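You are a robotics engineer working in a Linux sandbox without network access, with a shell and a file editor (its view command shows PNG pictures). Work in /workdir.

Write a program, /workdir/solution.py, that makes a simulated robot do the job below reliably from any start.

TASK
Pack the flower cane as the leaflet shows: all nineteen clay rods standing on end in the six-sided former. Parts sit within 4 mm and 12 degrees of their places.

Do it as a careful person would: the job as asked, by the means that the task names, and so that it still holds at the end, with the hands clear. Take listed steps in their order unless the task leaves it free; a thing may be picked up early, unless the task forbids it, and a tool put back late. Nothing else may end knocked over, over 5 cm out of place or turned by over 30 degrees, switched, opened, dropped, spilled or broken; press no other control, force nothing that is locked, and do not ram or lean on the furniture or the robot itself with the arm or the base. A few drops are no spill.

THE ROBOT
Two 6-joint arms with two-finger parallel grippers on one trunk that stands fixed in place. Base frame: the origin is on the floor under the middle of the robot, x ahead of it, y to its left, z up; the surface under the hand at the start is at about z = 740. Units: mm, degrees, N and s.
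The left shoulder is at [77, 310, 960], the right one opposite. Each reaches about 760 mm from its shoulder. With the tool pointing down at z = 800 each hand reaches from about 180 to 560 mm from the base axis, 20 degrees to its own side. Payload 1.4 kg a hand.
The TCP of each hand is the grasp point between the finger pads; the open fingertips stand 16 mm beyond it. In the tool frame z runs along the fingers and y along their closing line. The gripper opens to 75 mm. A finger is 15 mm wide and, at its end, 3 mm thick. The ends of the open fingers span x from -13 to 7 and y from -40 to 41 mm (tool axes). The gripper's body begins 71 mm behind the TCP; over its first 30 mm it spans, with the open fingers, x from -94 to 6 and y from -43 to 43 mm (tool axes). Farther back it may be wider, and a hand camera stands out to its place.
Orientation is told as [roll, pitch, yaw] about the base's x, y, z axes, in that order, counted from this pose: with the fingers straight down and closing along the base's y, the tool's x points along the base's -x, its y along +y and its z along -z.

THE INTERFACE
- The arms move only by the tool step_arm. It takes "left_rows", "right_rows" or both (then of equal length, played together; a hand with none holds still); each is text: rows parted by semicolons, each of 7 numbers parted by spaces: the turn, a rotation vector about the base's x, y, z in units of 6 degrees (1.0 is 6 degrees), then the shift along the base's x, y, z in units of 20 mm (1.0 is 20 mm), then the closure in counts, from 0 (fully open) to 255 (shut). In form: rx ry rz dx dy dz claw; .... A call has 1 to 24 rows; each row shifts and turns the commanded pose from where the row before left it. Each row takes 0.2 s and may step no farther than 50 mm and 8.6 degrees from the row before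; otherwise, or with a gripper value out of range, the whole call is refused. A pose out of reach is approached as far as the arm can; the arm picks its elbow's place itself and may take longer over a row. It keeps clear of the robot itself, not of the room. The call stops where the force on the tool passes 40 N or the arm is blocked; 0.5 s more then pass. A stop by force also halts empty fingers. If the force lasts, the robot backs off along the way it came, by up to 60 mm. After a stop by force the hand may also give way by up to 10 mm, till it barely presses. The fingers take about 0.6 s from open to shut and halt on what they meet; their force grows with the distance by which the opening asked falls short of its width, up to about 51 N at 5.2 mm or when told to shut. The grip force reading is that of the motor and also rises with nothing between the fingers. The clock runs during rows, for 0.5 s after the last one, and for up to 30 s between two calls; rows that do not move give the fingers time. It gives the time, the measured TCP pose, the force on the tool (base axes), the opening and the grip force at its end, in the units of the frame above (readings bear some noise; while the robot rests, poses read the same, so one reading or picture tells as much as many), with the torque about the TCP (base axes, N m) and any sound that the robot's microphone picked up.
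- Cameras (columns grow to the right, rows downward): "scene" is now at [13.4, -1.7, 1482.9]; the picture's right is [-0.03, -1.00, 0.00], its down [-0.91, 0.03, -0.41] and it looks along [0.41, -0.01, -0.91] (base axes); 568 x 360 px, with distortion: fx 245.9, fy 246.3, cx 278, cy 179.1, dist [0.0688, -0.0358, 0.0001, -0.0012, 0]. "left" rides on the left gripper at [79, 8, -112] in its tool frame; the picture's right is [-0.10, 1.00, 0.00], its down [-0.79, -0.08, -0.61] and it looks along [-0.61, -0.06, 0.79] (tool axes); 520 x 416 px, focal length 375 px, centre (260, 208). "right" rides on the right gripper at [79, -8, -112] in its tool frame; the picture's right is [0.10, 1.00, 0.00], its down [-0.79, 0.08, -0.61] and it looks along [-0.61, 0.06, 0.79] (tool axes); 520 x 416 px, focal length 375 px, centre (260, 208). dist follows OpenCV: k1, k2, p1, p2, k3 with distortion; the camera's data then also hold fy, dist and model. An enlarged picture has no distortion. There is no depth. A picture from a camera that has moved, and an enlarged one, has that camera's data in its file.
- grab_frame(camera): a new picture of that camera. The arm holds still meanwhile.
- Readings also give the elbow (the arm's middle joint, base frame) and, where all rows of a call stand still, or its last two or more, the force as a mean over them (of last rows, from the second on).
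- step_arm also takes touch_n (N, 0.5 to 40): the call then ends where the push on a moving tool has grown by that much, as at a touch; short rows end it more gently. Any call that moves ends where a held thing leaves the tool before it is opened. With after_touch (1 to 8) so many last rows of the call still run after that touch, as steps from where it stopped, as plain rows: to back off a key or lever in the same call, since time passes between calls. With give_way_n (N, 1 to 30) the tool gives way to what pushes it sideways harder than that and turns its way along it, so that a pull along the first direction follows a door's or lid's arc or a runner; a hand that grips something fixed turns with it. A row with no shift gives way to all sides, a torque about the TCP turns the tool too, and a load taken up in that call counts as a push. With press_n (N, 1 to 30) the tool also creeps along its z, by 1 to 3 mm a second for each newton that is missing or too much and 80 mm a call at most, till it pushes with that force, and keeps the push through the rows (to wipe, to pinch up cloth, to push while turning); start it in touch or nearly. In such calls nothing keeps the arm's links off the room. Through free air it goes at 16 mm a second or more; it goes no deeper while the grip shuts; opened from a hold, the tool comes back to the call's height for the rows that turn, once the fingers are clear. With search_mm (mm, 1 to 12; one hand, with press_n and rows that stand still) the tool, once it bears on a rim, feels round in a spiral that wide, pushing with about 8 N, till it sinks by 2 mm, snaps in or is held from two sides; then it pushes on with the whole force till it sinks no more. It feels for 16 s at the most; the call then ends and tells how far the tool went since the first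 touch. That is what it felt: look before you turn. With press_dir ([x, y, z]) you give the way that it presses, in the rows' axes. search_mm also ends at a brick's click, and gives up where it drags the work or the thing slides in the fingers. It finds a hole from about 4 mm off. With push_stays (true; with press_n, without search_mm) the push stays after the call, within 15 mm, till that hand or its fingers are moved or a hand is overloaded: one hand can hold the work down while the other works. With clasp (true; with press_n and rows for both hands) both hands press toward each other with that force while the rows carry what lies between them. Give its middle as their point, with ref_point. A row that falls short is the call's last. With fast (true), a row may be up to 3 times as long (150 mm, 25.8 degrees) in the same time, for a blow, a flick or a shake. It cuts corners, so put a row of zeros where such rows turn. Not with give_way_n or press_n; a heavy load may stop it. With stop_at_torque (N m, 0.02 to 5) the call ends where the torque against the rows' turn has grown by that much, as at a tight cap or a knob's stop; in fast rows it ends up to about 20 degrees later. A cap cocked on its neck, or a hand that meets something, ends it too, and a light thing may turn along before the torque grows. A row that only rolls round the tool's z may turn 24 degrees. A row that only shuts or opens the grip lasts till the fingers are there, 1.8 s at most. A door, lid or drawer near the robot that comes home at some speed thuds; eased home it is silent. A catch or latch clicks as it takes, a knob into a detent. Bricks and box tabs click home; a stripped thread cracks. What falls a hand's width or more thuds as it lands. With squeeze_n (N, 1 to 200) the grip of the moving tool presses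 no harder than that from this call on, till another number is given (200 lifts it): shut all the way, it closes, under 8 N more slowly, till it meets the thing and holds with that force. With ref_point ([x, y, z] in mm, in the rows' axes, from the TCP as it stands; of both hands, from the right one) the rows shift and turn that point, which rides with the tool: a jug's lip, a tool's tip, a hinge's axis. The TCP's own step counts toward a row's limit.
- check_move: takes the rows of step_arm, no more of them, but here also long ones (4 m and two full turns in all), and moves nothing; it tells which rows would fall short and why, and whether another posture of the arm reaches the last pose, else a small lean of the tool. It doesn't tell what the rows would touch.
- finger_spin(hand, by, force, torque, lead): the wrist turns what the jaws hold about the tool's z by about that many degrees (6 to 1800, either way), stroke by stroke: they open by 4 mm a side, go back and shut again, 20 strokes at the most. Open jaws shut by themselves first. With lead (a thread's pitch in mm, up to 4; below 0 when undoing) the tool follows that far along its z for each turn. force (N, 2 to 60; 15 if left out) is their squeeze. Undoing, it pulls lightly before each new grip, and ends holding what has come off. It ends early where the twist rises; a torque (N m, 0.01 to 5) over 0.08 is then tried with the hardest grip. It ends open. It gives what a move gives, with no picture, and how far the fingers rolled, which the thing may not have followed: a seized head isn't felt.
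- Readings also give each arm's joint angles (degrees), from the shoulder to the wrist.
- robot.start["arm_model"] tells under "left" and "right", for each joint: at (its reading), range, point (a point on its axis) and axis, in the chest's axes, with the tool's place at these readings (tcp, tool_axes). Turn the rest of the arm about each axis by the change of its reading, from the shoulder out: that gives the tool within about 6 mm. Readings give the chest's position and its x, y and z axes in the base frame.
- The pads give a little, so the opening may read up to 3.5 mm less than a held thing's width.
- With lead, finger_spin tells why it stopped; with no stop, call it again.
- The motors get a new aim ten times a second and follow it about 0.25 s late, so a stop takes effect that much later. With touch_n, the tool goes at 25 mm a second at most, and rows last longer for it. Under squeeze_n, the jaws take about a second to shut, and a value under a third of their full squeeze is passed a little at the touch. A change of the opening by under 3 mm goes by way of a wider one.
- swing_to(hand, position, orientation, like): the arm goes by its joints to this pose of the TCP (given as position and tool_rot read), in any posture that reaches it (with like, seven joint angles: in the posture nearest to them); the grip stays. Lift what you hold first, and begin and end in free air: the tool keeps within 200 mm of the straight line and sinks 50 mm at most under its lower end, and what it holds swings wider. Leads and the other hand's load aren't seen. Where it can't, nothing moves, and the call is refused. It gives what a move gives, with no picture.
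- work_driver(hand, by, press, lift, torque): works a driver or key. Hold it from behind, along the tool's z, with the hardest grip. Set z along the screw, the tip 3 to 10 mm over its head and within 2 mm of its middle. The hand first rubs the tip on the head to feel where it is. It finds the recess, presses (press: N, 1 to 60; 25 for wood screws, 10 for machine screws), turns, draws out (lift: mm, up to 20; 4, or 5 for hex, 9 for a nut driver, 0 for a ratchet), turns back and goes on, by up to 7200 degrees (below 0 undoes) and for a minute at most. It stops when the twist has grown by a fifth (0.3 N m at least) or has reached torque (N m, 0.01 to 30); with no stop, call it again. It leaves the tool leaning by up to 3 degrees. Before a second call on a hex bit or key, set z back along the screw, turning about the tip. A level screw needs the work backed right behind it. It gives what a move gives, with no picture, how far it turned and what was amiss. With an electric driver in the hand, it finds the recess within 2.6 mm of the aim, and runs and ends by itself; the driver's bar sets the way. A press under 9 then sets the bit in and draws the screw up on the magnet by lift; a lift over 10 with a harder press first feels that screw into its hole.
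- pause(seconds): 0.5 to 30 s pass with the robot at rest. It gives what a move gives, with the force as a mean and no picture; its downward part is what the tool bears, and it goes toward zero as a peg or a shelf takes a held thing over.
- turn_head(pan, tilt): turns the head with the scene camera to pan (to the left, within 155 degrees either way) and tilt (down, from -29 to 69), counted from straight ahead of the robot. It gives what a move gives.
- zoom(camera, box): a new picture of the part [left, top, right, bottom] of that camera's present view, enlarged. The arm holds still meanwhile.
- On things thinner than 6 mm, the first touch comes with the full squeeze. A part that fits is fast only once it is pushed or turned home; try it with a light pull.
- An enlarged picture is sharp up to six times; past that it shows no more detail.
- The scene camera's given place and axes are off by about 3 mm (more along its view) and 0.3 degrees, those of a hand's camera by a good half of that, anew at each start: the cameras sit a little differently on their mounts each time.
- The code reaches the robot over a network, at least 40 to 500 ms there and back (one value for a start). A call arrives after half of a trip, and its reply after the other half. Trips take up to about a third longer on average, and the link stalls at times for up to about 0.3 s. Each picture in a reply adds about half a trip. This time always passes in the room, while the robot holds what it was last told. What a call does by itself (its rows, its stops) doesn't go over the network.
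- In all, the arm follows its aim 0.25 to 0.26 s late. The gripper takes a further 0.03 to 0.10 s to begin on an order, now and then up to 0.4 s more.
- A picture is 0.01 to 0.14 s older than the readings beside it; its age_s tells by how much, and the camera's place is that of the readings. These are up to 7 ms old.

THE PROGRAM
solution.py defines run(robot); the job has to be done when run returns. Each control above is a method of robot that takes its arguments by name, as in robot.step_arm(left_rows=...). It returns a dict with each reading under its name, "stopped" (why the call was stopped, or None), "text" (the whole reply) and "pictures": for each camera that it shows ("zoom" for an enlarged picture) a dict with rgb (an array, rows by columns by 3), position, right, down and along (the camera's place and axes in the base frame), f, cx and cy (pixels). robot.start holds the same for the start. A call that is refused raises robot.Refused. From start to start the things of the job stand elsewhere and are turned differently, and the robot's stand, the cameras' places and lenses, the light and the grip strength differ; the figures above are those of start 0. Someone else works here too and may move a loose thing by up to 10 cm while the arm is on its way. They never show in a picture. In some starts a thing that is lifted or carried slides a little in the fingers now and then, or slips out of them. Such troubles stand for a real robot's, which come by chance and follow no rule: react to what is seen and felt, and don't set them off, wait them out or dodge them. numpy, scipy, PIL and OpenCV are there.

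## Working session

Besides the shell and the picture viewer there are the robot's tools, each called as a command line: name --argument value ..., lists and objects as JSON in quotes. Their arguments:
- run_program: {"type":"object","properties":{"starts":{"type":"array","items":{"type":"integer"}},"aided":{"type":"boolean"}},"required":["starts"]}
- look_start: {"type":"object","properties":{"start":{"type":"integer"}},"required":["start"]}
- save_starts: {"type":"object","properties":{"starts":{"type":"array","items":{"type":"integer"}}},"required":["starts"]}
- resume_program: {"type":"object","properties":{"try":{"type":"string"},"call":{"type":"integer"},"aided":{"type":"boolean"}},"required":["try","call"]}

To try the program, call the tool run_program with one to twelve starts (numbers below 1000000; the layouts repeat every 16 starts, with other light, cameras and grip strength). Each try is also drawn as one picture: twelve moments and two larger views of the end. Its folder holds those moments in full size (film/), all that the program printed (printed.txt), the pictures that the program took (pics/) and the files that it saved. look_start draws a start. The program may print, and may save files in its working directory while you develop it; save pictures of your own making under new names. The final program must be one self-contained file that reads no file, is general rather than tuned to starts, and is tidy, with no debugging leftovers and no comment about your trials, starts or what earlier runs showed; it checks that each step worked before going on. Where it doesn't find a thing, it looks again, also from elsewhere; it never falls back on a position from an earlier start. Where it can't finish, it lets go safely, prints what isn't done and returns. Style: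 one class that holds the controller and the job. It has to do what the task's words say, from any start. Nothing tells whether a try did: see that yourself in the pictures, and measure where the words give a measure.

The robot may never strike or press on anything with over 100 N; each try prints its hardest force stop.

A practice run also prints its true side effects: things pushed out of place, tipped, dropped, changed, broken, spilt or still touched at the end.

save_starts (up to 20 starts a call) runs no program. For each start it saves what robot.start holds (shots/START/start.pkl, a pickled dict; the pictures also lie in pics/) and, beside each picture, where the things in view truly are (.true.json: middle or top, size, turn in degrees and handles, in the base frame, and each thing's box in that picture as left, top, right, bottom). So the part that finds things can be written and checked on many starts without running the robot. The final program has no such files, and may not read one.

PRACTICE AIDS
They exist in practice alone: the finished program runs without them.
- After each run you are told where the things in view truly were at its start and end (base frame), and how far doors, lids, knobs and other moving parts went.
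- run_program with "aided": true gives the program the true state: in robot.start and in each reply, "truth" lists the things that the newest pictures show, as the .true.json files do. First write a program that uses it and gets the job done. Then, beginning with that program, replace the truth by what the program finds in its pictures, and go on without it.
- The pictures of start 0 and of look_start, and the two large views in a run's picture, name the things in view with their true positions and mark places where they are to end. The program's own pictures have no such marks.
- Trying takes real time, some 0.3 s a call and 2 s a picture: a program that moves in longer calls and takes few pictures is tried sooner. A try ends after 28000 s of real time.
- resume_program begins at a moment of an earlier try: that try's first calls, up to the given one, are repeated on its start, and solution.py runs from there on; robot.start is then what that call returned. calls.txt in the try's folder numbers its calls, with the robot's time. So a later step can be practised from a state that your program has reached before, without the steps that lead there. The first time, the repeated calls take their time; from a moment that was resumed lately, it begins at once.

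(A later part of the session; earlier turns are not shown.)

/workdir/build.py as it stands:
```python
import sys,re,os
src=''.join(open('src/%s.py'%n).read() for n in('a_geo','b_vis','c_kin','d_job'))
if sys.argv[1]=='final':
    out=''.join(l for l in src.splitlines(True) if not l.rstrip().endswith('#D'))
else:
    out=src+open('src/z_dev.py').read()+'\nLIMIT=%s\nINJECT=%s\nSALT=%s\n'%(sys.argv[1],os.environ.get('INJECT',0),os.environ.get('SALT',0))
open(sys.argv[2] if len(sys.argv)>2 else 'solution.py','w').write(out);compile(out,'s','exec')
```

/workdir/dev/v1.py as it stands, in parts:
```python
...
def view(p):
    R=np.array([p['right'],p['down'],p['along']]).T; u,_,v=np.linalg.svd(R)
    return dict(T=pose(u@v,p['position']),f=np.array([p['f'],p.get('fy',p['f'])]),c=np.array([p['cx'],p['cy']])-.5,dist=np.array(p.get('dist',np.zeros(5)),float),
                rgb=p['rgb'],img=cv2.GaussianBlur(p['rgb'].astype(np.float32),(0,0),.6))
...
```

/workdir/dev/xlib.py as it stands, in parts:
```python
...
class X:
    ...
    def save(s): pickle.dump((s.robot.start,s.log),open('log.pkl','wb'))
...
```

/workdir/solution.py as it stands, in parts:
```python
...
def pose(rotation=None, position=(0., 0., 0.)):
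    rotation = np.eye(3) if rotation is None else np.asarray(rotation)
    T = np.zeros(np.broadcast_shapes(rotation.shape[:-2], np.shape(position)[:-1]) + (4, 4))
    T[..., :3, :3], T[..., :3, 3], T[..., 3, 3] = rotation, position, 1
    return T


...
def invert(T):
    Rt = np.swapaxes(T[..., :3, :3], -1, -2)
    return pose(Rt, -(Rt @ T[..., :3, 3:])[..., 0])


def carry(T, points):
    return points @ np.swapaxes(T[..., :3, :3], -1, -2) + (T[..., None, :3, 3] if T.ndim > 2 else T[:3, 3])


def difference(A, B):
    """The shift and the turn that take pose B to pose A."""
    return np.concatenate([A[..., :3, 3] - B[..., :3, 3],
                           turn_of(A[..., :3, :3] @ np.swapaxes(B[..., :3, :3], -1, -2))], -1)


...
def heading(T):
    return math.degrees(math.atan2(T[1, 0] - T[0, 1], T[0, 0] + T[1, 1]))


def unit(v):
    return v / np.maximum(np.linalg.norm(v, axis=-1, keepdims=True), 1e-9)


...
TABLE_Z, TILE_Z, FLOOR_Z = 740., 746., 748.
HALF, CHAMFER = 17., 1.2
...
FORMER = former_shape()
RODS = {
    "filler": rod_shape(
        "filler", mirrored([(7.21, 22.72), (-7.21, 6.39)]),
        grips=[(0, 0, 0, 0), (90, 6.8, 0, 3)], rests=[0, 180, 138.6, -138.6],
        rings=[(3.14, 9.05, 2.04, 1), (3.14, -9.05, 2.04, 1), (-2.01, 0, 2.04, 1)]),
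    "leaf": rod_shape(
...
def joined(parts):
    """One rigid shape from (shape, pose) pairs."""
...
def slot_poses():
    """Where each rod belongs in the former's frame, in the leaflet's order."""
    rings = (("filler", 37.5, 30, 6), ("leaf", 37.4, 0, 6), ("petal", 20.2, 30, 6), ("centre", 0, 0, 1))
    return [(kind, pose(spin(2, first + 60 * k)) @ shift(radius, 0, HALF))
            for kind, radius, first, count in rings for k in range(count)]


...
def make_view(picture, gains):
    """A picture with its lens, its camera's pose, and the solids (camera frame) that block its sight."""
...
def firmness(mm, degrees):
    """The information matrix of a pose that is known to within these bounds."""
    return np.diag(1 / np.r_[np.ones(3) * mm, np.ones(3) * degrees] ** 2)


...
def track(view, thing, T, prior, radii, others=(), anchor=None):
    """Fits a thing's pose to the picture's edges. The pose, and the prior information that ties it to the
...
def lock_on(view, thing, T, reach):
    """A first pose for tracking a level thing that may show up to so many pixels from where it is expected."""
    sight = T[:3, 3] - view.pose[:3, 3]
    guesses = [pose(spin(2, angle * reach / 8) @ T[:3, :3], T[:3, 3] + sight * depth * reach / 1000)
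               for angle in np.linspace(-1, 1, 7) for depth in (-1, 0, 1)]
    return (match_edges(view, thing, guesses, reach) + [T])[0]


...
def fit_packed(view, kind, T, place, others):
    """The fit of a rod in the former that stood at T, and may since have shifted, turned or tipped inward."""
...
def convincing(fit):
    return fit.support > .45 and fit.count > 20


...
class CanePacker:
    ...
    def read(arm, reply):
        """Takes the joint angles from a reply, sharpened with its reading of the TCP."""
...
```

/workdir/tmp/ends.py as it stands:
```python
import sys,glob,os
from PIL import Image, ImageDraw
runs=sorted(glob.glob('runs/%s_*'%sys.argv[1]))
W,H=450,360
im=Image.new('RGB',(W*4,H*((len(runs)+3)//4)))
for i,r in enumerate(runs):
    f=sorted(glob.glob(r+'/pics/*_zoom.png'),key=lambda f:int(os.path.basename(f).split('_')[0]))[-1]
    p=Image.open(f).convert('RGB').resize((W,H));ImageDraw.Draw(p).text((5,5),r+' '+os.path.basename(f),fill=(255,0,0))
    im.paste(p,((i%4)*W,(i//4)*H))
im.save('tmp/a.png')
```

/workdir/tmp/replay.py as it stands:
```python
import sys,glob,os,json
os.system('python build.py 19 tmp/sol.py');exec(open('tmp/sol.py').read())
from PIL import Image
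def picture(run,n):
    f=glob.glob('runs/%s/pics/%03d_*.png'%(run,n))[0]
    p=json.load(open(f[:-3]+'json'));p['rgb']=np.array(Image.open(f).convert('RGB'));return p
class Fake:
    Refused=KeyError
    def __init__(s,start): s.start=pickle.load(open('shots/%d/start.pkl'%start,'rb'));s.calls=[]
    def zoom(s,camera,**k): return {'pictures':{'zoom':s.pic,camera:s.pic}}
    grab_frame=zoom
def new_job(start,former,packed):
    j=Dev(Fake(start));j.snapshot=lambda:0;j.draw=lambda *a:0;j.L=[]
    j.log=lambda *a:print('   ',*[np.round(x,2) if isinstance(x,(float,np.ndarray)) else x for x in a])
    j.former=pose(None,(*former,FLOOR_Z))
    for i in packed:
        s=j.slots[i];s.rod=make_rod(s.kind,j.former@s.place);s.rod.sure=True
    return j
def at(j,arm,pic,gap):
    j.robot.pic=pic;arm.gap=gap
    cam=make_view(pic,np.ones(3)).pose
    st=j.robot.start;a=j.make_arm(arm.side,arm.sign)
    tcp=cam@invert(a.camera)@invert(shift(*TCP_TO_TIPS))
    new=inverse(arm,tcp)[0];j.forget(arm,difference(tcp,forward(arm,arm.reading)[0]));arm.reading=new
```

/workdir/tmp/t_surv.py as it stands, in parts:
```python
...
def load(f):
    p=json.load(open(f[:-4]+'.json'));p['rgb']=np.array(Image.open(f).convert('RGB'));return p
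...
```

run_program --starts '[611,620,608,612,614,615,621,623,609,618,627,622]'

```text
start 611: the program ran to its end; ended at 1708 s after 730 calls; force stops 0; side effects: none; picture: runs/047_start611/film.png
truly, at the start (base frame, mm): petal rod middle [523.0, 90.0, 763.0], turned -97.0 degrees; petal rod middle [522.0, 147.0, 763.0], turned -100.0 degrees; petal rod middle [521.0, 204.0, 763.0], turned -99.0 degrees; petal rod middle [598.0, 91.0, 763.0], turned -79.0 degrees; petal rod middle [597.0, 148.0, 763.0], turned -97.0 degrees; petal rod middle [596.0, 205.0, 763.0], turned -92.0 degrees; leaf rod middle [519.0, 263.0, 763.0], turned -100.0 degrees; leaf rod middle [595.0, 264.0, 763.0], turned -91.0 degrees; leaf rod middle [518.0, 322.0, 763.0], turned -101.0 degrees; leaf rod middle [408.0, -376.0, 763.0], turned -72.0 degrees; leaf rod middle [482.0, -366.0, 763.0], turned -83.0 degrees; leaf rod middle [385.0, -450.0, 763.0], turned -172.0 degrees; filler rod middle [383.0, -205.0, 763.0], turned -94.0 degrees; filler rod middle [391.0, -261.0, 763.0], turned -77.0 degrees; filler rod middle [399.0, -318.0, 763.0], turned -89.0 degrees; filler rod middle [462.0, -194.0, 763.0], turned -85.0 degrees
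truly, at the end (base frame, mm): petal rod middle [584.0, -60.0, 765.0], turned -30.0 degrees; petal rod middle [583.0, -40.0, 765.0], turned 30.0 degrees; petal rod middle [565.0, -29.0, 765.0], turned 90.0 degrees; petal rod middle [546.0, -40.0, 765.0], turned 150.0 degrees; petal rod middle [567.0, -70.0, 765.0], turned -91.0 degrees; petal rod middle [548.0, -62.0, 765.0], turned -149.0 degrees; leaf rod middle [546.0, -17.0, 765.0], turned 119.0 degrees; leaf rod middle [547.0, -83.0, 765.0], turned -120.0 degrees; leaf rod middle [584.0, -83.0, 765.0], turned -61.0 degrees; leaf rod middle [603.0, -50.0, 765.0], turned 0.0 degrees; leaf rod middle [584.0, -17.0, 765.0], turned 61.0 degrees; leaf rod middle [527.0, -51.0, 765.0], turned 177.0 degrees; filler rod middle [533.0, -70.0, 765.0], turned -150.0 degrees; filler rod middle [532.0, -32.0, 765.0], turned 150.0 degrees; filler rod middle [565.0, -88.0, 765.0], turned -90.0 degrees; filler rod middle [566.0, -12.0, 765.0], turned 90.0 degrees
All nineteen rods stand in their places.

start 620: the program ran to its end; ended at 1335 s after 641 calls; force stops 0; side effects: none; picture: runs/047_start620/film.png
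truly, at the start (base frame, mm): petal rod middle [258.0, 41.0, 763.0], turned -123.0 degrees; petal rod middle [282.0, 92.0, 763.0], turned -126.0 degrees; petal rod middle [306.0, 144.0, 763.0], turned -125.0 degrees; petal rod middle [326.0, 9.0, 763.0], turned -106.0 degrees; petal rod middle [350.0, 61.0, 763.0], turned -123.0 degrees; petal rod middle [374.0, 112.0, 763.0], turned -118.0 degrees; leaf rod middle [331.0, 197.0, 763.0], turned -126.0 degrees; leaf rod middle [399.0, 166.0, 763.0], turned -117.0 degrees; leaf rod middle [356.0, 251.0, 763.0], turned -127.0 degrees; leaf rod middle [431.0, -411.0, 763.0], turned -93.0 degrees; leaf rod middle [504.0, -428.0, 763.0], turned -105.0 degrees; leaf rod middle [361.0, -432.0, 746.0], turned 58.0 degrees; filler rod middle [470.0, -242.0, 763.0], turned -115.0 degrees; filler rod middle [457.0, -298.0, 763.0], turned -98.0 degrees; filler rod middle [444.0, -353.0, 763.0], turned -111.0 degrees; filler rod middle [548.0, -261.0, 763.0], turned -107.0 degrees
truly, at the end (base frame, mm): petal rod middle [484.0, -91.0, 765.0], turned 30.0 degrees; petal rod middle [447.0, -89.0, 765.0], turned 151.0 degrees; petal rod middle [448.0, -109.0, 765.0], turned -149.0 degrees; petal rod middle [483.0, -111.0, 765.0], turned -30.0 degrees; petal rod middle [465.0, -79.0, 765.0], turned 90.0 degrees; petal rod middle [465.0, -121.0, 765.0], turned -91.0 degrees; leaf rod middle [446.0, -133.0, 765.0], turned -120.0 degrees; leaf rod middle [446.0, -67.0, 765.0], turned 120.0 degrees; leaf rod middle [483.0, -133.0, 765.0], turned -57.0 degrees; leaf rod middle [484.0, -67.0, 765.0], turned 61.0 degrees; leaf rod middle [503.0, -101.0, 765.0], turned 1.0 degrees; leaf rod middle [427.0, -100.0, 765.0], turned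 180.0 degrees; filler rod middle [465.0, -62.0, 765.0], turned 90.0 degrees; filler rod middle [498.0, -120.0, 765.0], turned -30.0 degrees; filler rod middle [498.0, -82.0, 765.0], turned 30.0 degrees; filler rod middle [431.0, -118.0, 765.0], turned -150.0 degrees
All nineteen rods stand in their places.

start 608: the program ran to its end; ended at 2084 s after 849 calls; force stops 0; side effects: none; picture: runs/047_start608/film.png
truly, at the start (base frame, mm): petal rod middle [451.0, 44.0, 763.0], turned -76.0 degrees; petal rod middle [429.0, 97.0, 763.0], turned -79.0 degrees; petal rod middle [407.0, 149.0, 763.0], turned -78.0 degrees; petal rod middle [520.0, 73.0, 763.0], turned -58.0 degrees; petal rod middle [498.0, 126.0, 763.0], turned -75.0 degrees; petal rod middle [476.0, 178.0, 763.0], turned -70.0 degrees; leaf rod middle [384.0, 204.0, 763.0], turned -79.0 degrees; leaf rod middle [453.0, 233.0, 763.0], turned -70.0 degrees; leaf rod middle [361.0, 258.0, 763.0], turned -79.0 degrees; leaf rod middle [524.0, -411.0, 763.0], turned -72.0 degrees; leaf rod middle [598.0, -401.0, 763.0], turned -84.0 degrees; leaf rod middle [365.0, -475.0, 757.0], turned 169.0 degrees; filler rod middle [500.0, -239.0, 763.0], turned -94.0 degrees; filler rod middle [508.0, -296.0, 763.0], turned -77.0 degrees; filler rod middle [516.0, -352.0, 763.0], turned -90.0 degrees; filler rod middle [580.0, -228.0, 763.0], turned -86.0 degrees
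truly, at the end (base frame, mm): petal rod middle [533.0, -89.0, 765.0], turned 30.0 degrees; petal rod middle [534.0, -110.0, 765.0], turned -30.0 degrees; petal rod middle [515.0, -79.0, 765.0], turned 87.0 degrees; petal rod middle [517.0, -120.0, 765.0], turned -91.0 degrees; petal rod middle [497.0, -111.0, 765.0], turned -150.0 degrees; petal rod middle [497.0, -90.0, 765.0], turned 150.0 degrees; leaf rod middle [535.0, -133.0, 765.0], turned -62.0 degrees; leaf rod middle [496.0, -133.0, 765.0], turned -122.0 degrees; leaf rod middle [497.0, -67.0, 765.0], turned 120.0 degrees; leaf rod middle [534.0, -67.0, 765.0], turned 59.0 degrees; leaf rod middle [553.0, -99.0, 765.0], turned 0.0 degrees; leaf rod middle [477.0, -100.0, 765.0], turned -180.0 degrees; filler rod middle [548.0, -81.0, 765.0], turned 30.0 degrees; filler rod middle [515.0, -62.0, 765.0], turned 90.0 degrees; filler rod middle [548.0, -119.0, 765.0], turned -30.0 degrees; filler rod middle [516.0, -138.0, 765.0], turned -90.0 degrees
Setback: the filler rod can't be made out in the fingers.
Setback: the right arm stopped: stopped in row 12 (right hand): the held thing left the tool; the commanded pose is now the measured one.
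All nineteen rods stand in their places.

start 612: the program ran to its end; ended at 1303 s after 634 calls; force stops 0; side effects: none; picture: runs/047_start612/film.png
truly, at the start (base frame, mm): petal rod middle [419.0, 140.0, 763.0], turned -71.0 degrees; petal rod middle [393.0, 191.0, 763.0], turned -74.0 degrees; petal rod middle [366.0, 241.0, 763.0], turned -73.0 degrees; petal rod middle [486.0, 175.0, 763.0], turned -53.0 degrees; petal rod middle [459.0, 225.0, 763.0], turned -70.0 degrees; petal rod middle [433.0, 276.0, 763.0], turned -66.0 degrees; leaf rod middle [339.0, 294.0, 763.0], turned -74.0 degrees; leaf rod middle [406.0, 328.0, 763.0], turned -65.0 degrees; leaf rod middle [312.0, 346.0, 763.0], turned -74.0 degrees; leaf rod middle [370.0, -311.0, 763.0], turned -81.0 degrees; leaf rod middle [445.0, -312.0, 763.0], turned -93.0 degrees; leaf rod middle [354.0, -382.0, 763.0], turned 41.0 degrees; filler rod middle [374.0, -138.0, 763.0], turned -103.0 degrees; filler rod middle [344.0, -195.0, 763.0], turned 58.0 degrees; filler rod middle [372.0, -252.0, 763.0], turned -98.0 degrees; filler rod middle [454.0, -139.0, 763.0], turned -94.0 degrees
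truly, at the end (base frame, mm): petal rod middle [533.0, -11.0, 765.0], turned -30.0 degrees; petal rod middle [533.0, 9.0, 765.0], turned 29.0 degrees; petal rod middle [497.0, 11.0, 765.0], turned 150.0 degrees; petal rod middle [515.0, 21.0, 765.0], turned 90.0 degrees; petal rod middle [497.0, -10.0, 765.0], turned -149.0 degrees; petal rod middle [516.0, -21.0, 765.0], turned -90.0 degrees; leaf rod middle [495.0, -32.0, 765.0], turned -119.0 degrees; leaf rod middle [477.0, 1.0, 765.0], turned -179.0 degrees; leaf rod middle [553.0, 0.0, 765.0], turned 3.0 degrees; leaf rod middle [534.0, 33.0, 765.0], turned 61.0 degrees; leaf rod middle [534.0, -33.0, 765.0], turned -61.0 degrees; leaf rod middle [497.0, 33.0, 765.0], turned 120.0 degrees; filler rod middle [481.0, -17.0, 765.0], turned -150.0 degrees; filler rod middle [548.0, 19.0, 765.0], turned 30.0 degrees; filler rod middle [514.0, -38.0, 765.0], turned -90.0 degrees; filler rod middle [515.0, 38.0, 765.0], turned 90.0 degrees
All nineteen rods stand in their places.

start 614: the program ran to its end; ended at 1804 s after 831 calls; force stops 0; side effects: none; picture: runs/047_start614/film.png
truly, at the start (base frame, mm): petal rod middle [414.0, 17.0, 763.0], turned -84.0 degrees; petal rod middle [400.0, 72.0, 763.0], turned -87.0 degrees; petal rod middle [385.0, 127.0, 763.0], turned -86.0 degrees; petal rod middle [487.0, 36.0, 763.0], turned -66.0 degrees; petal rod middle [472.0, 91.0, 763.0], turned -83.0 degrees; petal rod middle [458.0, 146.0, 763.0], turned -78.0 degrees; leaf rod middle [370.0, 184.0, 763.0], turned -87.0 degrees; leaf rod middle [443.0, 203.0, 763.0], turned -78.0 degrees; leaf rod middle [356.0, 241.0, 763.0], turned -87.0 degrees; leaf rod middle [463.0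, -481.0, 763.0], turned -71.0 degrees; leaf rod middle [537.0, -469.0, 763.0], turned -82.0 degrees; leaf rod middle [472.0, -539.0, 763.0], turned -94.0 degrees; filler rod middle [435.0, -310.0, 763.0], turned -92.0 degrees; filler rod middle [444.0, -366.0, 763.0], turned -75.0 degrees; filler rod middle [453.0, -423.0, 763.0], turned -88.0 degrees; filler rod middle [514.0, -297.0, 763.0], turned -84.0 degrees
truly, at the end (base frame, mm): petal rod middle [464.0, -129.0, 765.0], turned 90.0 degrees; petal rod middle [447.0, -138.0, 765.0], turned 151.0 degrees; petal rod middle [467.0, -168.0, 765.0], turned -90.0 degrees; petal rod middle [447.0, -158.0, 765.0], turned -149.0 degrees; petal rod middle [484.0, -159.0, 765.0], turned -30.0 degrees; petal rod middle [483.0, -139.0, 765.0], turned 30.0 degrees; leaf rod middle [445.0, -179.0, 765.0], turned -118.0 degrees; leaf rod middle [484.0, -183.0, 765.0], turned -61.0 degrees; leaf rod middle [446.0, -117.0, 765.0], turned 121.0 degrees; leaf rod middle [484.0, -117.0, 765.0], turned 60.0 degrees; leaf rod middle [503.0, -149.0, 765.0], turned -1.0 degrees; leaf rod middle [427.0, -149.0, 765.0], turned -178.0 degrees; filler rod middle [497.0, -130.0, 765.0], turned 30.0 degrees; filler rod middle [465.0, -112.0, 765.0], turned 90.0 degrees; filler rod middle [431.0, -168.0, 765.0], turned -150.0 degrees; filler rod middle [498.0, -170.0, 765.0], turned -30.0 degrees
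Setback: the petal rod doesn't go down.
All nineteen rods stand in their places.

start 615: the program ran to its end; ended at 1414 s after 652 calls; force stops 0; side effects: none; picture: runs/047_start615/film.png
truly, at the start (base frame, mm): petal rod middle [374.0, 170.0, 763.0], turned -96.0 degrees; petal rod middle [372.0, 227.0, 763.0], turned -99.0 degrees; petal rod middle [369.0, 284.0, 763.0], turned -98.0 degrees; petal rod middle [449.0, 173.0, 763.0], turned -78.0 degrees; petal rod middle [514.0, 255.0, 750.0], turned 108.0 degrees; petal rod middle [460.0, 305.0, 763.0], turned 2.0 degrees; leaf rod middle [367.0, 343.0, 763.0], turned -99.0 degrees; leaf rod middle [442.0, 346.0, 763.0], turned -90.0 degrees; leaf rod middle [365.0, 402.0, 763.0], turned -100.0 degrees; leaf rod middle [362.0, -296.0, 763.0], turned -98.0 degrees; leaf rod middle [433.0, -319.0, 763.0], turned -109.0 degrees; leaf rod middle [329.0, -358.0, 763.0], turned -155.0 degrees; filler rod middle [415.0, -131.0, 763.0], turned -120.0 degrees; filler rod middle [397.0, -186.0, 763.0], turned -102.0 degrees; filler rod middle [380.0, -240.0, 763.0], turned -115.0 degrees; filler rod middle [491.0, -156.0, 763.0], turned -111.0 degrees
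truly, at the end (base frame, mm): petal rod middle [483.0, -11.0, 765.0], turned -28.0 degrees; petal rod middle [447.0, 12.0, 765.0], turned 150.0 degrees; petal rod middle [465.0, 21.0, 765.0], turned 90.0 degrees; petal rod middle [466.0, -21.0, 765.0], turned -89.0 degrees; petal rod middle [447.0, -10.0, 765.0], turned -150.0 degrees; petal rod middle [483.0, 10.0, 765.0], turned 32.0 degrees; leaf rod middle [484.0, -33.0, 765.0], turned -61.0 degrees; leaf rod middle [427.0, 1.0, 765.0], turned -178.0 degrees; leaf rod middle [446.0, 33.0, 765.0], turned 120.0 degrees; leaf rod middle [502.0, 0.0, 765.0], turned 0.0 degrees; leaf rod middle [446.0, -33.0, 765.0], turned -119.0 degrees; leaf rod middle [484.0, 33.0, 765.0], turned 60.0 degrees; filler rod middle [466.0, 38.0, 765.0], turned 90.0 degrees; filler rod middle [498.0, 18.0, 765.0], turned 30.0 degrees; filler rod middle [466.0, -38.0, 765.0], turned -90.0 degrees; filler rod middle [432.0, 20.0, 765.0], turned 150.0 degrees
Setback: the leaf rod isn't where it was.
All nineteen rods stand in their places.

start 621: the program ran to its end; ended at 1512 s after 642 calls; force stops 0; side effects: none; picture: runs/047_start621/film.png
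truly, at the start (base frame, mm): petal rod middle [380.0, 70.0, 763.0], turned -112.0 degrees; petal rod middle [393.0, 126.0, 763.0], turned -115.0 degrees; petal rod middle [406.0, 181.0, 763.0], turned -114.0 degrees; petal rod middle [453.0, 53.0, 763.0], turned -94.0 degrees; petal rod middle [466.0, 109.0, 763.0], turned -111.0 degrees; petal rod middle [479.0, 164.0, 763.0], turned -106.0 degrees; leaf rod middle [420.0, 239.0, 763.0], turned -114.0 degrees; leaf rod middle [493.0, 221.0, 763.0], turned -106.0 degrees; leaf rod middle [433.0, 296.0, 763.0], turned -115.0 degrees; leaf rod middle [543.0, -411.0, 763.0], turned -70.0 degrees; leaf rod middle [617.0, -398.0, 763.0], turned -82.0 degrees; leaf rod middle [405.0, -385.0, 757.0], turned -97.0 degrees; filler rod middle [513.0, -240.0, 763.0], turned -92.0 degrees; filler rod middle [523.0, -296.0, 763.0], turned -75.0 degrees; filler rod middle [533.0, -353.0, 763.0], turned -87.0 degrees; filler rod middle [592.0, -226.0, 763.0], turned -83.0 degrees
truly, at the end (base frame, mm): petal rod middle [534.0, -90.0, 765.0], turned 31.0 degrees; petal rod middle [515.0, -79.0, 765.0], turned 89.0 degrees; petal rod middle [497.0, -89.0, 765.0], turned 150.0 degrees; petal rod middle [533.0, -110.0, 765.0], turned -30.0 degrees; petal rod middle [514.0, -121.0, 765.0], turned -89.0 degrees; petal rod middle [497.0, -110.0, 765.0], turned -150.0 degrees; leaf rod middle [534.0, -67.0, 765.0], turned 61.0 degrees; leaf rod middle [477.0, -100.0, 765.0], turned -179.0 degrees; leaf rod middle [496.0, -67.0, 765.0], turned 119.0 degrees; leaf rod middle [533.0, -133.0, 765.0], turned -57.0 degrees; leaf rod middle [496.0, -132.0, 765.0], turned -119.0 degrees; leaf rod middle [553.0, -100.0, 765.0], turned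 1.0 degrees; filler rod middle [548.0, -119.0, 765.0], turned -30.0 degrees; filler rod middle [548.0, -81.0, 765.0], turned 30.0 degrees; filler rod middle [515.0, -62.0, 765.0], turned 90.0 degrees; filler rod middle [482.0, -81.0, 765.0], turned 150.0 degrees
All nineteen rods stand in their places.

start 623: the program ran to its end; ended at 1639 s after 728 calls; force stops 0; side effects: none; picture: runs/047_start623/film.png
truly, at the start (base frame, mm): petal rod middle [452.0, 110.0, 763.0], turned -75.0 degrees; petal rod middle [430.0, 163.0, 763.0], turned -78.0 degrees; petal rod middle [407.0, 215.0, 763.0], turned -77.0 degrees; petal rod middle [521.0, 140.0, 763.0], turned -57.0 degrees; petal rod middle [499.0, 192.0, 763.0], turned -74.0 degrees; petal rod middle [476.0, 245.0, 763.0], turned -70.0 degrees; leaf rod middle [384.0, 269.0, 763.0], turned -78.0 degrees; leaf rod middle [453.0, 299.0, 763.0], turned -69.0 degrees; leaf rod middle [360.0, 323.0, 763.0], turned -78.0 degrees; leaf rod middle [430.0, -355.0, 763.0], turned -80.0 degrees; leaf rod middle [505.0, -354.0, 763.0], turned -91.0 degrees; leaf rod middle [337.0, -471.0, 757.0], turned -81.0 degrees; filler rod middle [428.0, -182.0, 763.0], turned -101.0 degrees; filler rod middle [429.0, -239.0, 763.0], turned -84.0 degrees; filler rod middle [429.0, -295.0, 763.0], turned -97.0 degrees; filler rod middle [508.0, -181.0, 763.0], turned -93.0 degrees
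truly, at the end (base frame, mm): petal rod middle [466.0, -29.0, 765.0], turned 90.0 degrees; petal rod middle [447.0, -39.0, 765.0], turned 150.0 degrees; petal rod middle [483.0, -38.0, 765.0], turned 30.0 degrees; petal rod middle [447.0, -61.0, 765.0], turned -150.0 degrees; petal rod middle [465.0, -71.0, 765.0], turned -90.0 degrees; petal rod middle [483.0, -60.0, 765.0], turned -31.0 degrees; leaf rod middle [427.0, -50.0, 765.0], turned -179.0 degrees; leaf rod middle [446.0, -83.0, 765.0], turned -120.0 degrees; leaf rod middle [446.0, -17.0, 765.0], turned 120.0 degrees; leaf rod middle [484.0, -83.0, 765.0], turned -62.0 degrees; leaf rod middle [503.0, -50.0, 765.0], turned 3.0 degrees; leaf rod middle [484.0, -17.0, 765.0], turned 60.0 degrees; filler rod middle [466.0, -12.0, 765.0], turned 90.0 degrees; filler rod middle [498.0, -31.0, 765.0], turned 30.0 degrees; filler rod middle [432.0, -30.0, 765.0], turned 150.0 degrees; filler rod middle [432.0, -69.0, 765.0], turned -150.0 degrees
All nineteen rods stand in their places.

start 609: the program ran to its end; ended at 1981 s after 879 calls; force stops 0; side effects: none; picture: runs/047_start609/film.png
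truly, at the start (base frame, mm): petal rod middle [480.0, 104.0, 763.0], turned -91.0 degrees; petal rod middle [472.0, 161.0, 763.0], turned -94.0 degrees; petal rod middle [465.0, 217.0, 763.0], turned -93.0 degrees; petal rod middle [587.0, 123.0, 763.0], turned -170.0 degrees; petal rod middle [547.0, 171.0, 763.0], turned -90.0 degrees; petal rod middle [539.0, 227.0, 763.0], turned -86.0 degrees; leaf rod middle [457.0, 276.0, 763.0], turned -94.0 degrees; leaf rod middle [531.0, 285.0, 763.0], turned -85.0 degrees; leaf rod middle [449.0, 334.0, 763.0], turned -94.0 degrees; leaf rod middle [399.0, -361.0, 763.0], turned -73.0 degrees; leaf rod middle [473.0, -352.0, 763.0], turned -85.0 degrees; filler rod middle [361.0, -193.0, 763.0], turned -19.0 degrees; filler rod middle [385.0, -246.0, 763.0], turned -78.0 degrees; filler rod middle [413.0, -305.0, 763.0], turned -86.0 degrees; filler rod middle [485.0, -181.0, 763.0], turned -122.0 degrees; filler rod middle [464.0, -236.0, 763.0], turned -84.0 degrees
truly, at the end (base frame, mm): petal rod middle [483.0, -39.0, 765.0], turned 30.0 degrees; petal rod middle [483.0, -60.0, 765.0], turned -29.0 degrees; petal rod middle [447.0, -39.0, 765.0], turned 150.0 degrees; petal rod middle [466.0, -29.0, 765.0], turned 90.0 degrees; petal rod middle [465.0, -71.0, 765.0], turned -90.0 degrees; petal rod middle [447.0, -61.0, 765.0], turned -150.0 degrees; leaf rod middle [484.0, -83.0, 765.0], turned -60.0 degrees; leaf rod middle [427.0, -49.0, 765.0], turned -179.0 degrees; leaf rod middle [447.0, -17.0, 765.0], turned 120.0 degrees; leaf rod middle [484.0, -17.0, 765.0], turned 60.0 degrees; leaf rod middle [503.0, -50.0, 765.0], turned 0.0 degrees; leaf rod middle [445.0, -83.0, 765.0], turned -117.0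 degrees; filler rod middle [498.0, -30.0, 765.0], turned 30.0 degrees; filler rod middle [497.0, -69.0, 765.0], turned -30.0 degrees; filler rod middle [431.0, -68.0, 765.0], turned -150.0 degrees; filler rod middle [465.0, -12.0, 765.0], turned 90.0 degrees
Setback: the right arm stopped: stopped in row 12 (right hand): the held thing left the tool; the commanded pose is now the measured one.
Setback: the right arm stopped: stopped in row 10 (right hand): the held thing left the tool; the commanded pose is now the measured one.
All nineteen rods stand in their places.

start 618: the program ran to its end; ended at 1652 s after 716 calls; force stops 0; side effects: none; picture: runs/047_start618/film.png
truly, at the start (base frame, mm): petal rod middle [433.0, 103.0, 763.0], turned -94.0 degrees; petal rod middle [429.0, 160.0, 763.0], turned -97.0 degrees; petal rod middle [424.0, 216.0, 763.0], turned -96.0 degrees; petal rod middle [508.0, 109.0, 763.0], turned -76.0 degrees; petal rod middle [504.0, 165.0, 763.0], turned -93.0 degrees; petal rod middle [499.0, 222.0, 763.0], turned -89.0 degrees; leaf rod middle [420.0, 275.0, 763.0], turned -97.0 degrees; leaf rod middle [495.0, 281.0, 763.0], turned -88.0 degrees; leaf rod middle [415.0, 334.0, 763.0], turned -97.0 degrees; leaf rod middle [502.0, -366.0, 763.0], turned -84.0 degrees; leaf rod middle [577.0, -371.0, 763.0], turned -95.0 degrees; leaf rod middle [498.0, -425.0, 763.0], turned -107.0 degrees; filler rod middle [514.0, -194.0, 763.0], turned -106.0 degrees; filler rod middle [510.0, -250.0, 763.0], turned -89.0 degrees; filler rod middle [522.0, -306.0, 763.0], turned 71.0 degrees; filler rod middle [594.0, -199.0, 763.0], turned -97.0 degrees
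truly, at the end (base frame, mm): petal rod middle [447.0, -38.0, 765.0], turned 150.0 degrees; petal rod middle [466.0, -29.0, 765.0], turned 90.0 degrees; petal rod middle [483.0, -39.0, 765.0], turned 30.0 degrees; petal rod middle [484.0, -59.0, 765.0], turned -30.0 degrees; petal rod middle [447.0, -59.0, 765.0], turned -151.0 degrees; petal rod middle [467.0, -69.0, 765.0], turned -91.0 degrees; leaf rod middle [446.0, -17.0, 765.0], turned 121.0 degrees; leaf rod middle [447.0, -83.0, 765.0], turned -120.0 degrees; leaf rod middle [427.0, -50.0, 765.0], turned 180.0 degrees; leaf rod middle [484.0, -17.0, 765.0], turned 60.0 degrees; leaf rod middle [503.0, -50.0, 765.0], turned 0.0 degrees; leaf rod middle [484.0, -83.0, 765.0], turned -61.0 degrees; filler rod middle [498.0, -69.0, 765.0], turned -30.0 degrees; filler rod middle [498.0, -31.0, 765.0], turned 30.0 degrees; filler rod middle [464.0, -12.0, 765.0], turned 90.0 degrees; filler rod middle [433.0, -69.0, 765.0], turned -150.0 degrees
Setback: the petal rod isn't where it was.
All nineteen rods stand in their places.

start 627: the program ran to its end; ended at 1630 s after 752 calls; force stops 0; side effects: none; picture: runs/047_start627/film.png
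truly, at the start (base frame, mm): petal rod middle [523.0, 90.0, 763.0], turned -97.0 degrees; petal rod middle [522.0, 147.0, 763.0], turned -100.0 degrees; petal rod middle [521.0, 204.0, 763.0], turned -99.0 degrees; petal rod middle [598.0, 91.0, 763.0], turned -79.0 degrees; petal rod middle [597.0, 148.0, 763.0], turned -96.0 degrees; petal rod middle [596.0, 205.0, 763.0], turned -92.0 degrees; leaf rod middle [519.0, 263.0, 763.0], turned -100.0 degrees; leaf rod middle [594.0, 264.0, 763.0], turned -91.0 degrees; leaf rod middle [518.0, 322.0, 763.0], turned -101.0 degrees; leaf rod middle [408.0, -376.0, 763.0], turned -72.0 degrees; leaf rod middle [482.0, -365.0, 763.0], turned -83.0 degrees; leaf rod middle [385.0, -450.0, 763.0], turned -172.0 degrees; filler rod middle [383.0, -205.0, 763.0], turned -94.0 degrees; filler rod middle [391.0, -261.0, 763.0], turned -77.0 degrees; filler rod middle [399.0, -318.0, 763.0], turned -89.0 degrees; filler rod middle [462.0, -193.0, 763.0], turned -85.0 degrees
truly, at the end (base frame, mm): petal rod middle [584.0, -60.0, 765.0], turned -30.0 degrees; petal rod middle [567.0, -29.0, 765.0], turned 91.0 degrees; petal rod middle [583.0, -40.0, 765.0], turned 30.0 degrees; petal rod middle [566.0, -70.0, 765.0], turned -90.0 degrees; petal rod middle [546.0, -60.0, 765.0], turned -150.0 degrees; petal rod middle [547.0, -39.0, 765.0], turned 150.0 degrees; leaf rod middle [585.0, -17.0, 765.0], turned 62.0 degrees; leaf rod middle [584.0, -83.0, 765.0], turned -60.0 degrees; leaf rod middle [545.0, -17.0, 765.0], turned 117.0 degrees; leaf rod middle [603.0, -50.0, 765.0], turned 0.0 degrees; leaf rod middle [546.0, -83.0, 765.0], turned -120.0 degrees; leaf rod middle [527.0, -50.0, 765.0], turned -179.0 degrees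; filler rod middle [564.0, -12.0, 765.0], turned 90.0 degrees; filler rod middle [532.0, -69.0, 765.0], turned -150.0 degrees; filler rod middle [564.0, -88.0, 765.0], turned -90.0 degrees; filler rod middle [532.0, -31.0, 765.0], turned 150.0 degrees
All nineteen rods stand in their places.

start 622: the program ran to its end; ended at 1706 s after 705 calls; force stops 0; side effects: none; picture: runs/047_start622/film.png
truly, at the start (base frame, mm): petal rod middle [470.0, 224.0, 763.0], turned -102.0 degrees; petal rod middle [474.0, 281.0, 763.0], turned -105.0 degrees; petal rod middle [478.0, 338.0, 763.0], turned -104.0 degrees; petal rod middle [545.0, 220.0, 763.0], turned -84.0 degrees; petal rod middle [549.0, 276.0, 763.0], turned -101.0 degrees; petal rod middle [553.0, 333.0, 763.0], turned -97.0 degrees; leaf rod middle [482.0, 397.0, 763.0], turned -105.0 degrees; leaf rod middle [557.0, 392.0, 763.0], turned -96.0 degrees; leaf rod middle [486.0, 456.0, 763.0], turned -106.0 degrees; leaf rod middle [436.0, -248.0, 763.0], turned -78.0 degrees; leaf rod middle [511.0, -246.0, 763.0], turned -89.0 degrees; leaf rod middle [325.0, -302.0, 757.0], turned 72.0 degrees; filler rod middle [430.0, -75.0, 763.0], turned -100.0 degrees; filler rod middle [432.0, -132.0, 763.0], turned -83.0 degrees; filler rod middle [434.0, -189.0, 763.0], turned -95.0 degrees; filler rod middle [509.0, -73.0, 763.0], turned -91.0 degrees
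truly, at the end (base frame, mm): petal rod middle [447.0, 39.0, 765.0], turned -150.0 degrees; petal rod middle [484.0, 60.0, 765.0], turned 30.0 degrees; petal rod middle [483.0, 40.0, 765.0], turned -30.0 degrees; petal rod middle [465.0, 29.0, 765.0], turned -90.0 degrees; petal rod middle [464.0, 71.0, 765.0], turned 90.0 degrees; petal rod middle [447.0, 60.0, 765.0], turned 150.0 degrees; leaf rod middle [503.0, 50.0, 765.0], turned 0.0 degrees; leaf rod middle [484.0, 17.0, 765.0], turned -62.0 degrees; leaf rod middle [445.0, 18.0, 765.0], turned -119.0 degrees; leaf rod middle [427.0, 50.0, 765.0], turned -180.0 degrees; leaf rod middle [446.0, 83.0, 765.0], turned 120.0 degrees; leaf rod middle [484.0, 83.0, 765.0], turned 60.0 degrees; filler rod middle [498.0, 69.0, 765.0], turned 30.0 degrees; filler rod middle [464.0, 12.0, 765.0], turned -90.0 degrees; filler rod middle [431.0, 32.0, 765.0], turned -150.0 degrees; filler rod middle [432.0, 69.0, 765.0], turned 150.0 degrees
All nineteen rods stand in their places.
```

```bash
cd /workdir; python tmp/ends.py 047; cmp solution.py runs/047_start611/solution.py && echo same; ls runs/047_start611/film | tr '\n' ' '; python - <<'E'
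from PIL import Image, ImageDraw
import glob,os
runs=sorted(glob.glob('runs/047_*'))
W,H=480,360
im=Image.new('RGB',(W*4,H*3))
for i,r in enumerate(runs):
    f=sorted(glob.glob(r+'/film/*'))[-1]
    p=Image.open(f).convert('RGB').resize((W,H));ImageDraw.Draw(p).text((5,5),r+' '+os.path.basename(f),fill=(255,0,0))
    im.paste(p,((i%4)*W,(i//4)*H))
im.save('tmp/b.png')
E
grep -n -E "#D|self\.log|open\(|pickle|truth\b" solution.py | head
```

```text
same
00_0s.png 01_50s.png 02_91s.png 03_160s.png 04_258s.png 05_403s.png 06_562s.png 07_779s.png 08_968s.png 09_1199s.png 10_1406s.png 11_1708s.png 1304:    def learn(arm, view, seen, truth, information):
1312:            arm.errors = before + K @ (difference(truth, seen) + J @ (arm.errors - before))
```

View /workdir/tmp/a.png

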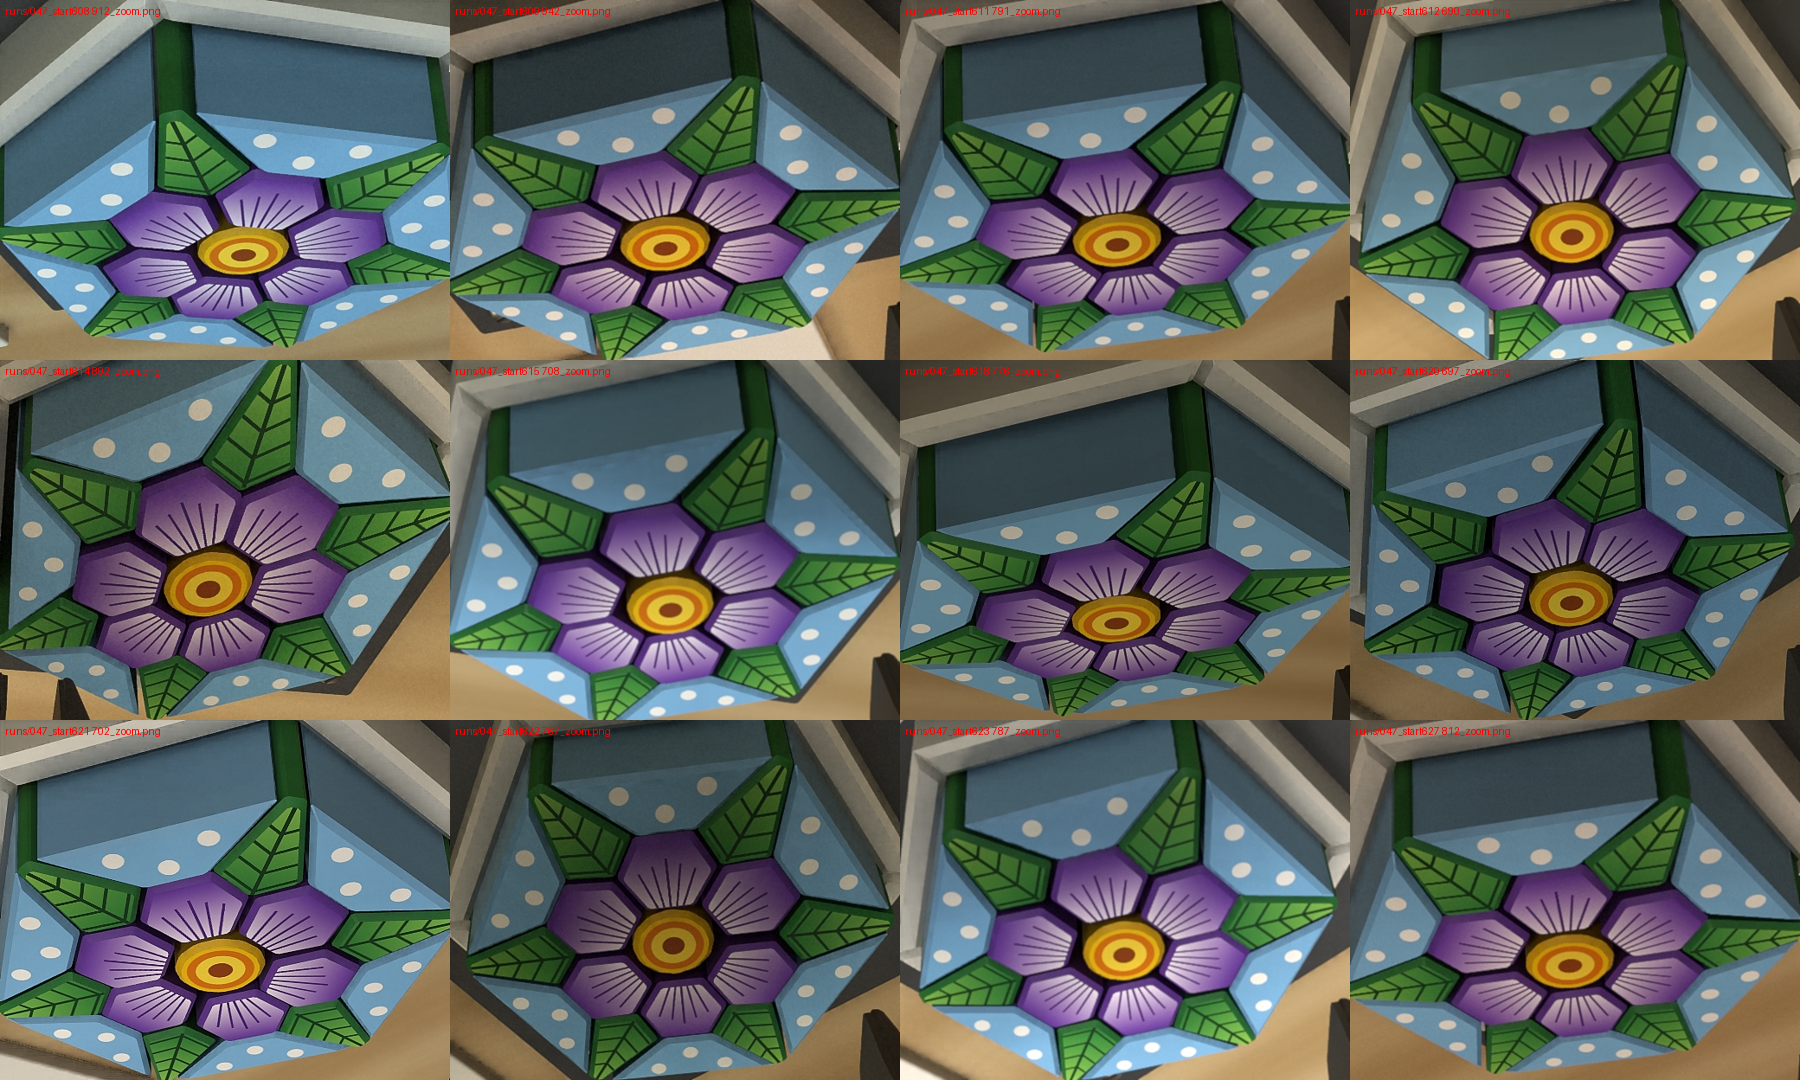

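View /workdir/tmp/b.png

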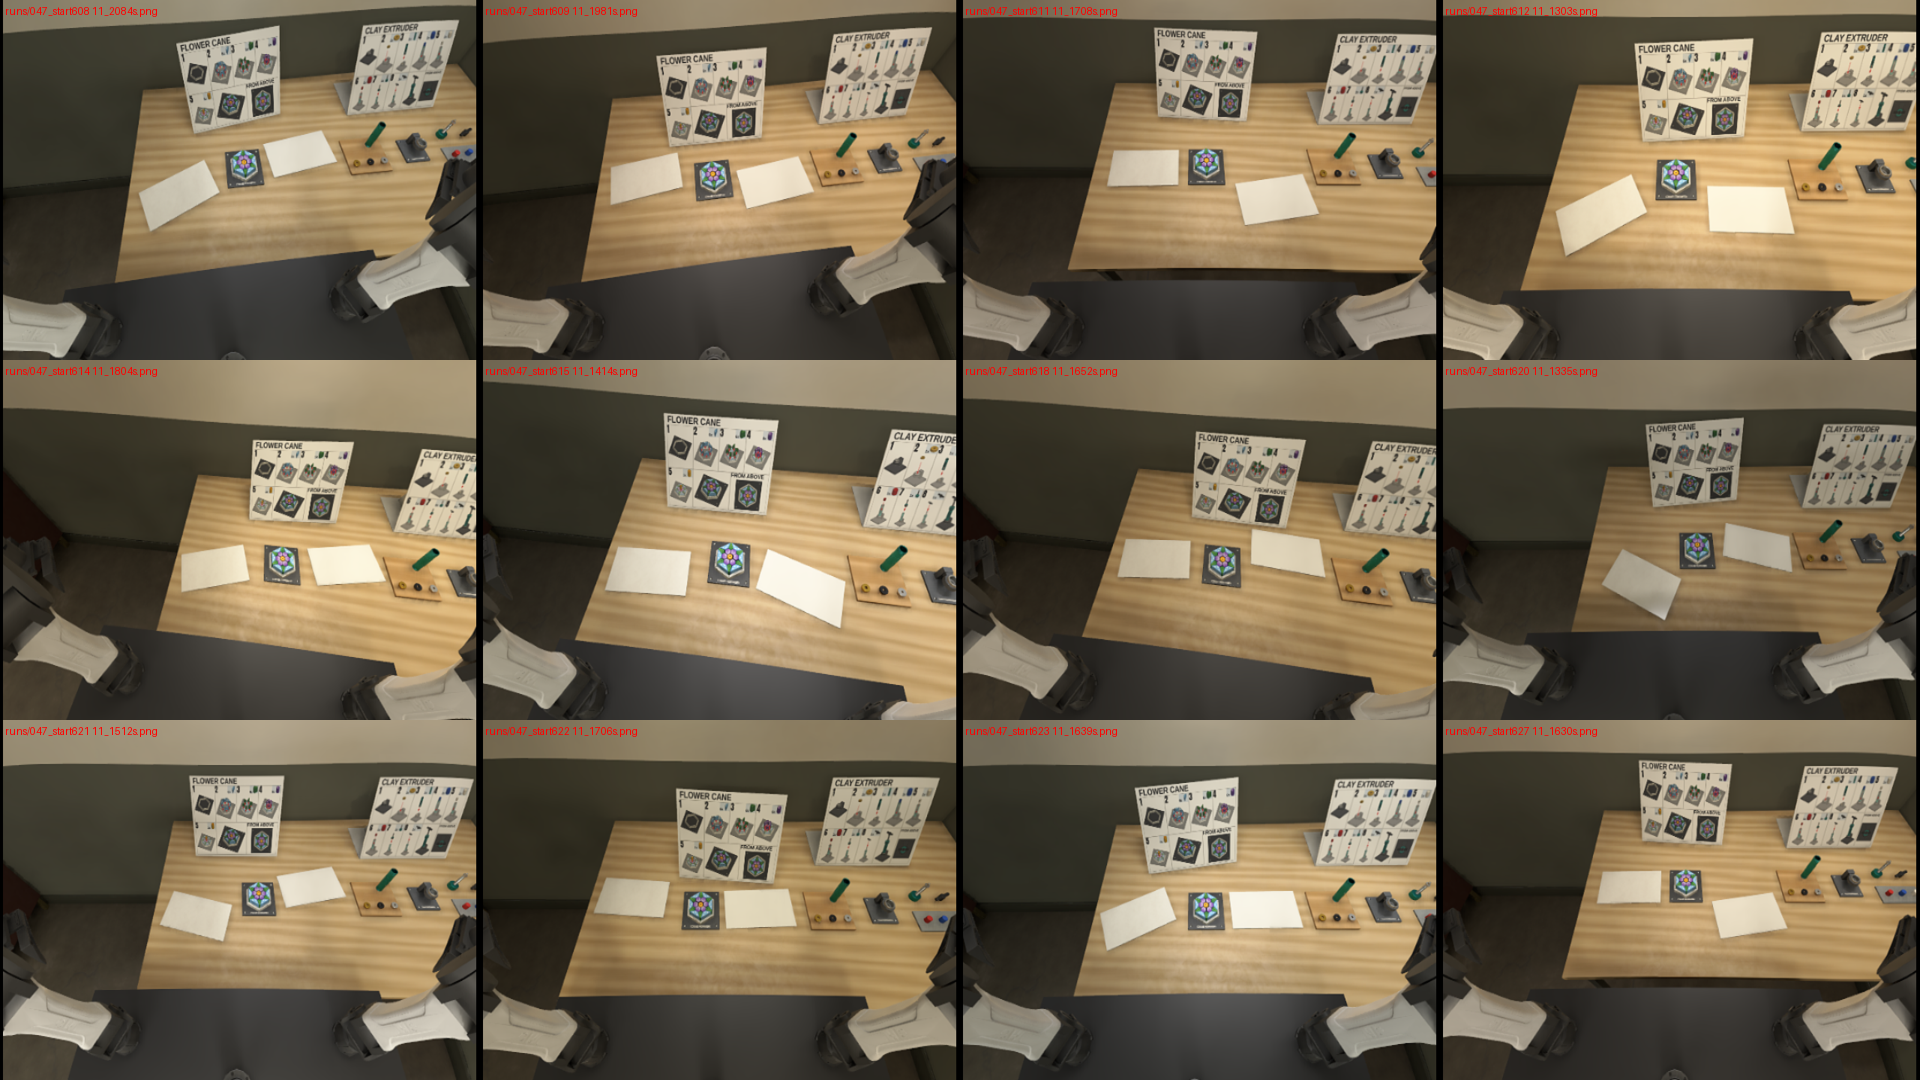

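```bash
cd /workdir; ls runs/047_start614/pics | grep png | sort -n | tail -14 | tr '\n' ' '; ls shots | tr '\n' ' '; cat > tmp/t_614.py <<'E'
exec(open('tmp/replay.py').read())
R='047_start614'
def cam(n,side):
    return picture(R,n)
f=Fake(499)
for side in('left','right','scene'):
    p=json.load(open('runs/%s/pics/000_%s.json'%(R,side)));print(side,p.get('f'),f.start['pictures'][side]['f'])
ns=sorted(int(os.path.basename(g).split('_')[0]) for g in glob.glob('runs/%s/pics/*_zoom.png'%R))[-4:]
for n in ns:
    p=picture(R,n);view=make_view(p,np.ones(3))
    F=pose(None,(465,-150,FLOOR_Z));slots=slot_poses()
    thing=joined([(FORMER,np.eye(4))]+[(RODS[k],P) for k,P in slots])
    T=lock_on(view,thing,F,140);fit=track(view,thing,T,firmness(15,4),(12,9,7,5,3,2,2));T=fit.pose
    others=[pl@invert(T@P) for k,P in slots for pl in RODS[k].solids]
    ff=track(view,FORMER,T,firmness(1.5,.5),(5,3,2,2),others)
    print(n,round(fit.support,2),fit.count,'former',round(ff.support,2),ff.count,difference(ff.pose,T))
    T=ff.pose;out=[]
    for i,(k,P) in enumerate(slots):
        oth=[pl@invert(T) for pl in FORMER.solids]+[pl@invert(T@Q) for m,(kk,Q) in enumerate(slots) if m!=i for pl in RODS[kk].solids]
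        g=fit_packed(view,k,T@P,T@P,oth)
        ray=unit(g.pose[:3,3]+HALF*T[:3,2]-view.pose[:3,3]);top=g.pose[:3,3]+HALF*g.pose[:3,2]
        top=top+ray*((T@P)[:3,3]+HALF*T[:3,2]-top)@T[:3,2]/(ray@T[:3,2]) if 0 else top+ray*((((T@P)[:3,3]+HALF*T[:3,2]-top)@T[:3,2])/(ray@T[:3,2]))
        d=carry(invert(T@P),top)[:2]
        if convincing(g): out.append((round(float(np.hypot(*d)),1),k,round(heading(P)),d.round(1).tolist(),round(float(g.support),2)))
    print('  ',sorted(out)[::-1][:4],[o for o in out if o[1]=='centre'])
E
python tmp/t_614.py; cmp solution.py tmp/solution_final_047.py && echo intact
```

```text
838_right.png 841_right.png 845_zoom.png 850_left.png 857_zoom.png 861_left.png 863_left.png 865_left.png 868_left.png 872_zoom.png 874_zoom.png 880_right.png 882_right.png 892_zoom.png 0 1 10 1000 1001 1002 1003 1004 1005 1006 1007 1008 1009 1010 1011 1012 1013 1014 1015 1016 1017 1018 1019 1020 1021 1022 1023 1024 1025 1026 1027 1028 1029 1030 1031 1032 1033 1034 1035 1036 1037 1038 1039 11 12 13 14 15 2 3 4 499 5 508 6 7 8 9 left 375.0 375.0
right 375.0 375.0
scene 237.2 253.8
857 0.0 0 former 0.0 0 [-0.  0.  0.  0.  0.  0.]
   [] []
intactTraceback (most recent call last):
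  File "/workdir/tmp/t_614.py", line 13, in <module>
    T=lock_on(view,thing,F,140);fit=track(view,thing,T,firmness(15,4),(12,9,7,5,3,2,2));T=fit.pose
  File "<string>", line 571, in lock_on
  File "<string>", line 562, in match_edges
  File "<string>", line 527, in slid_to
TypeError: 'numpy.ndarray' object is not callable
```

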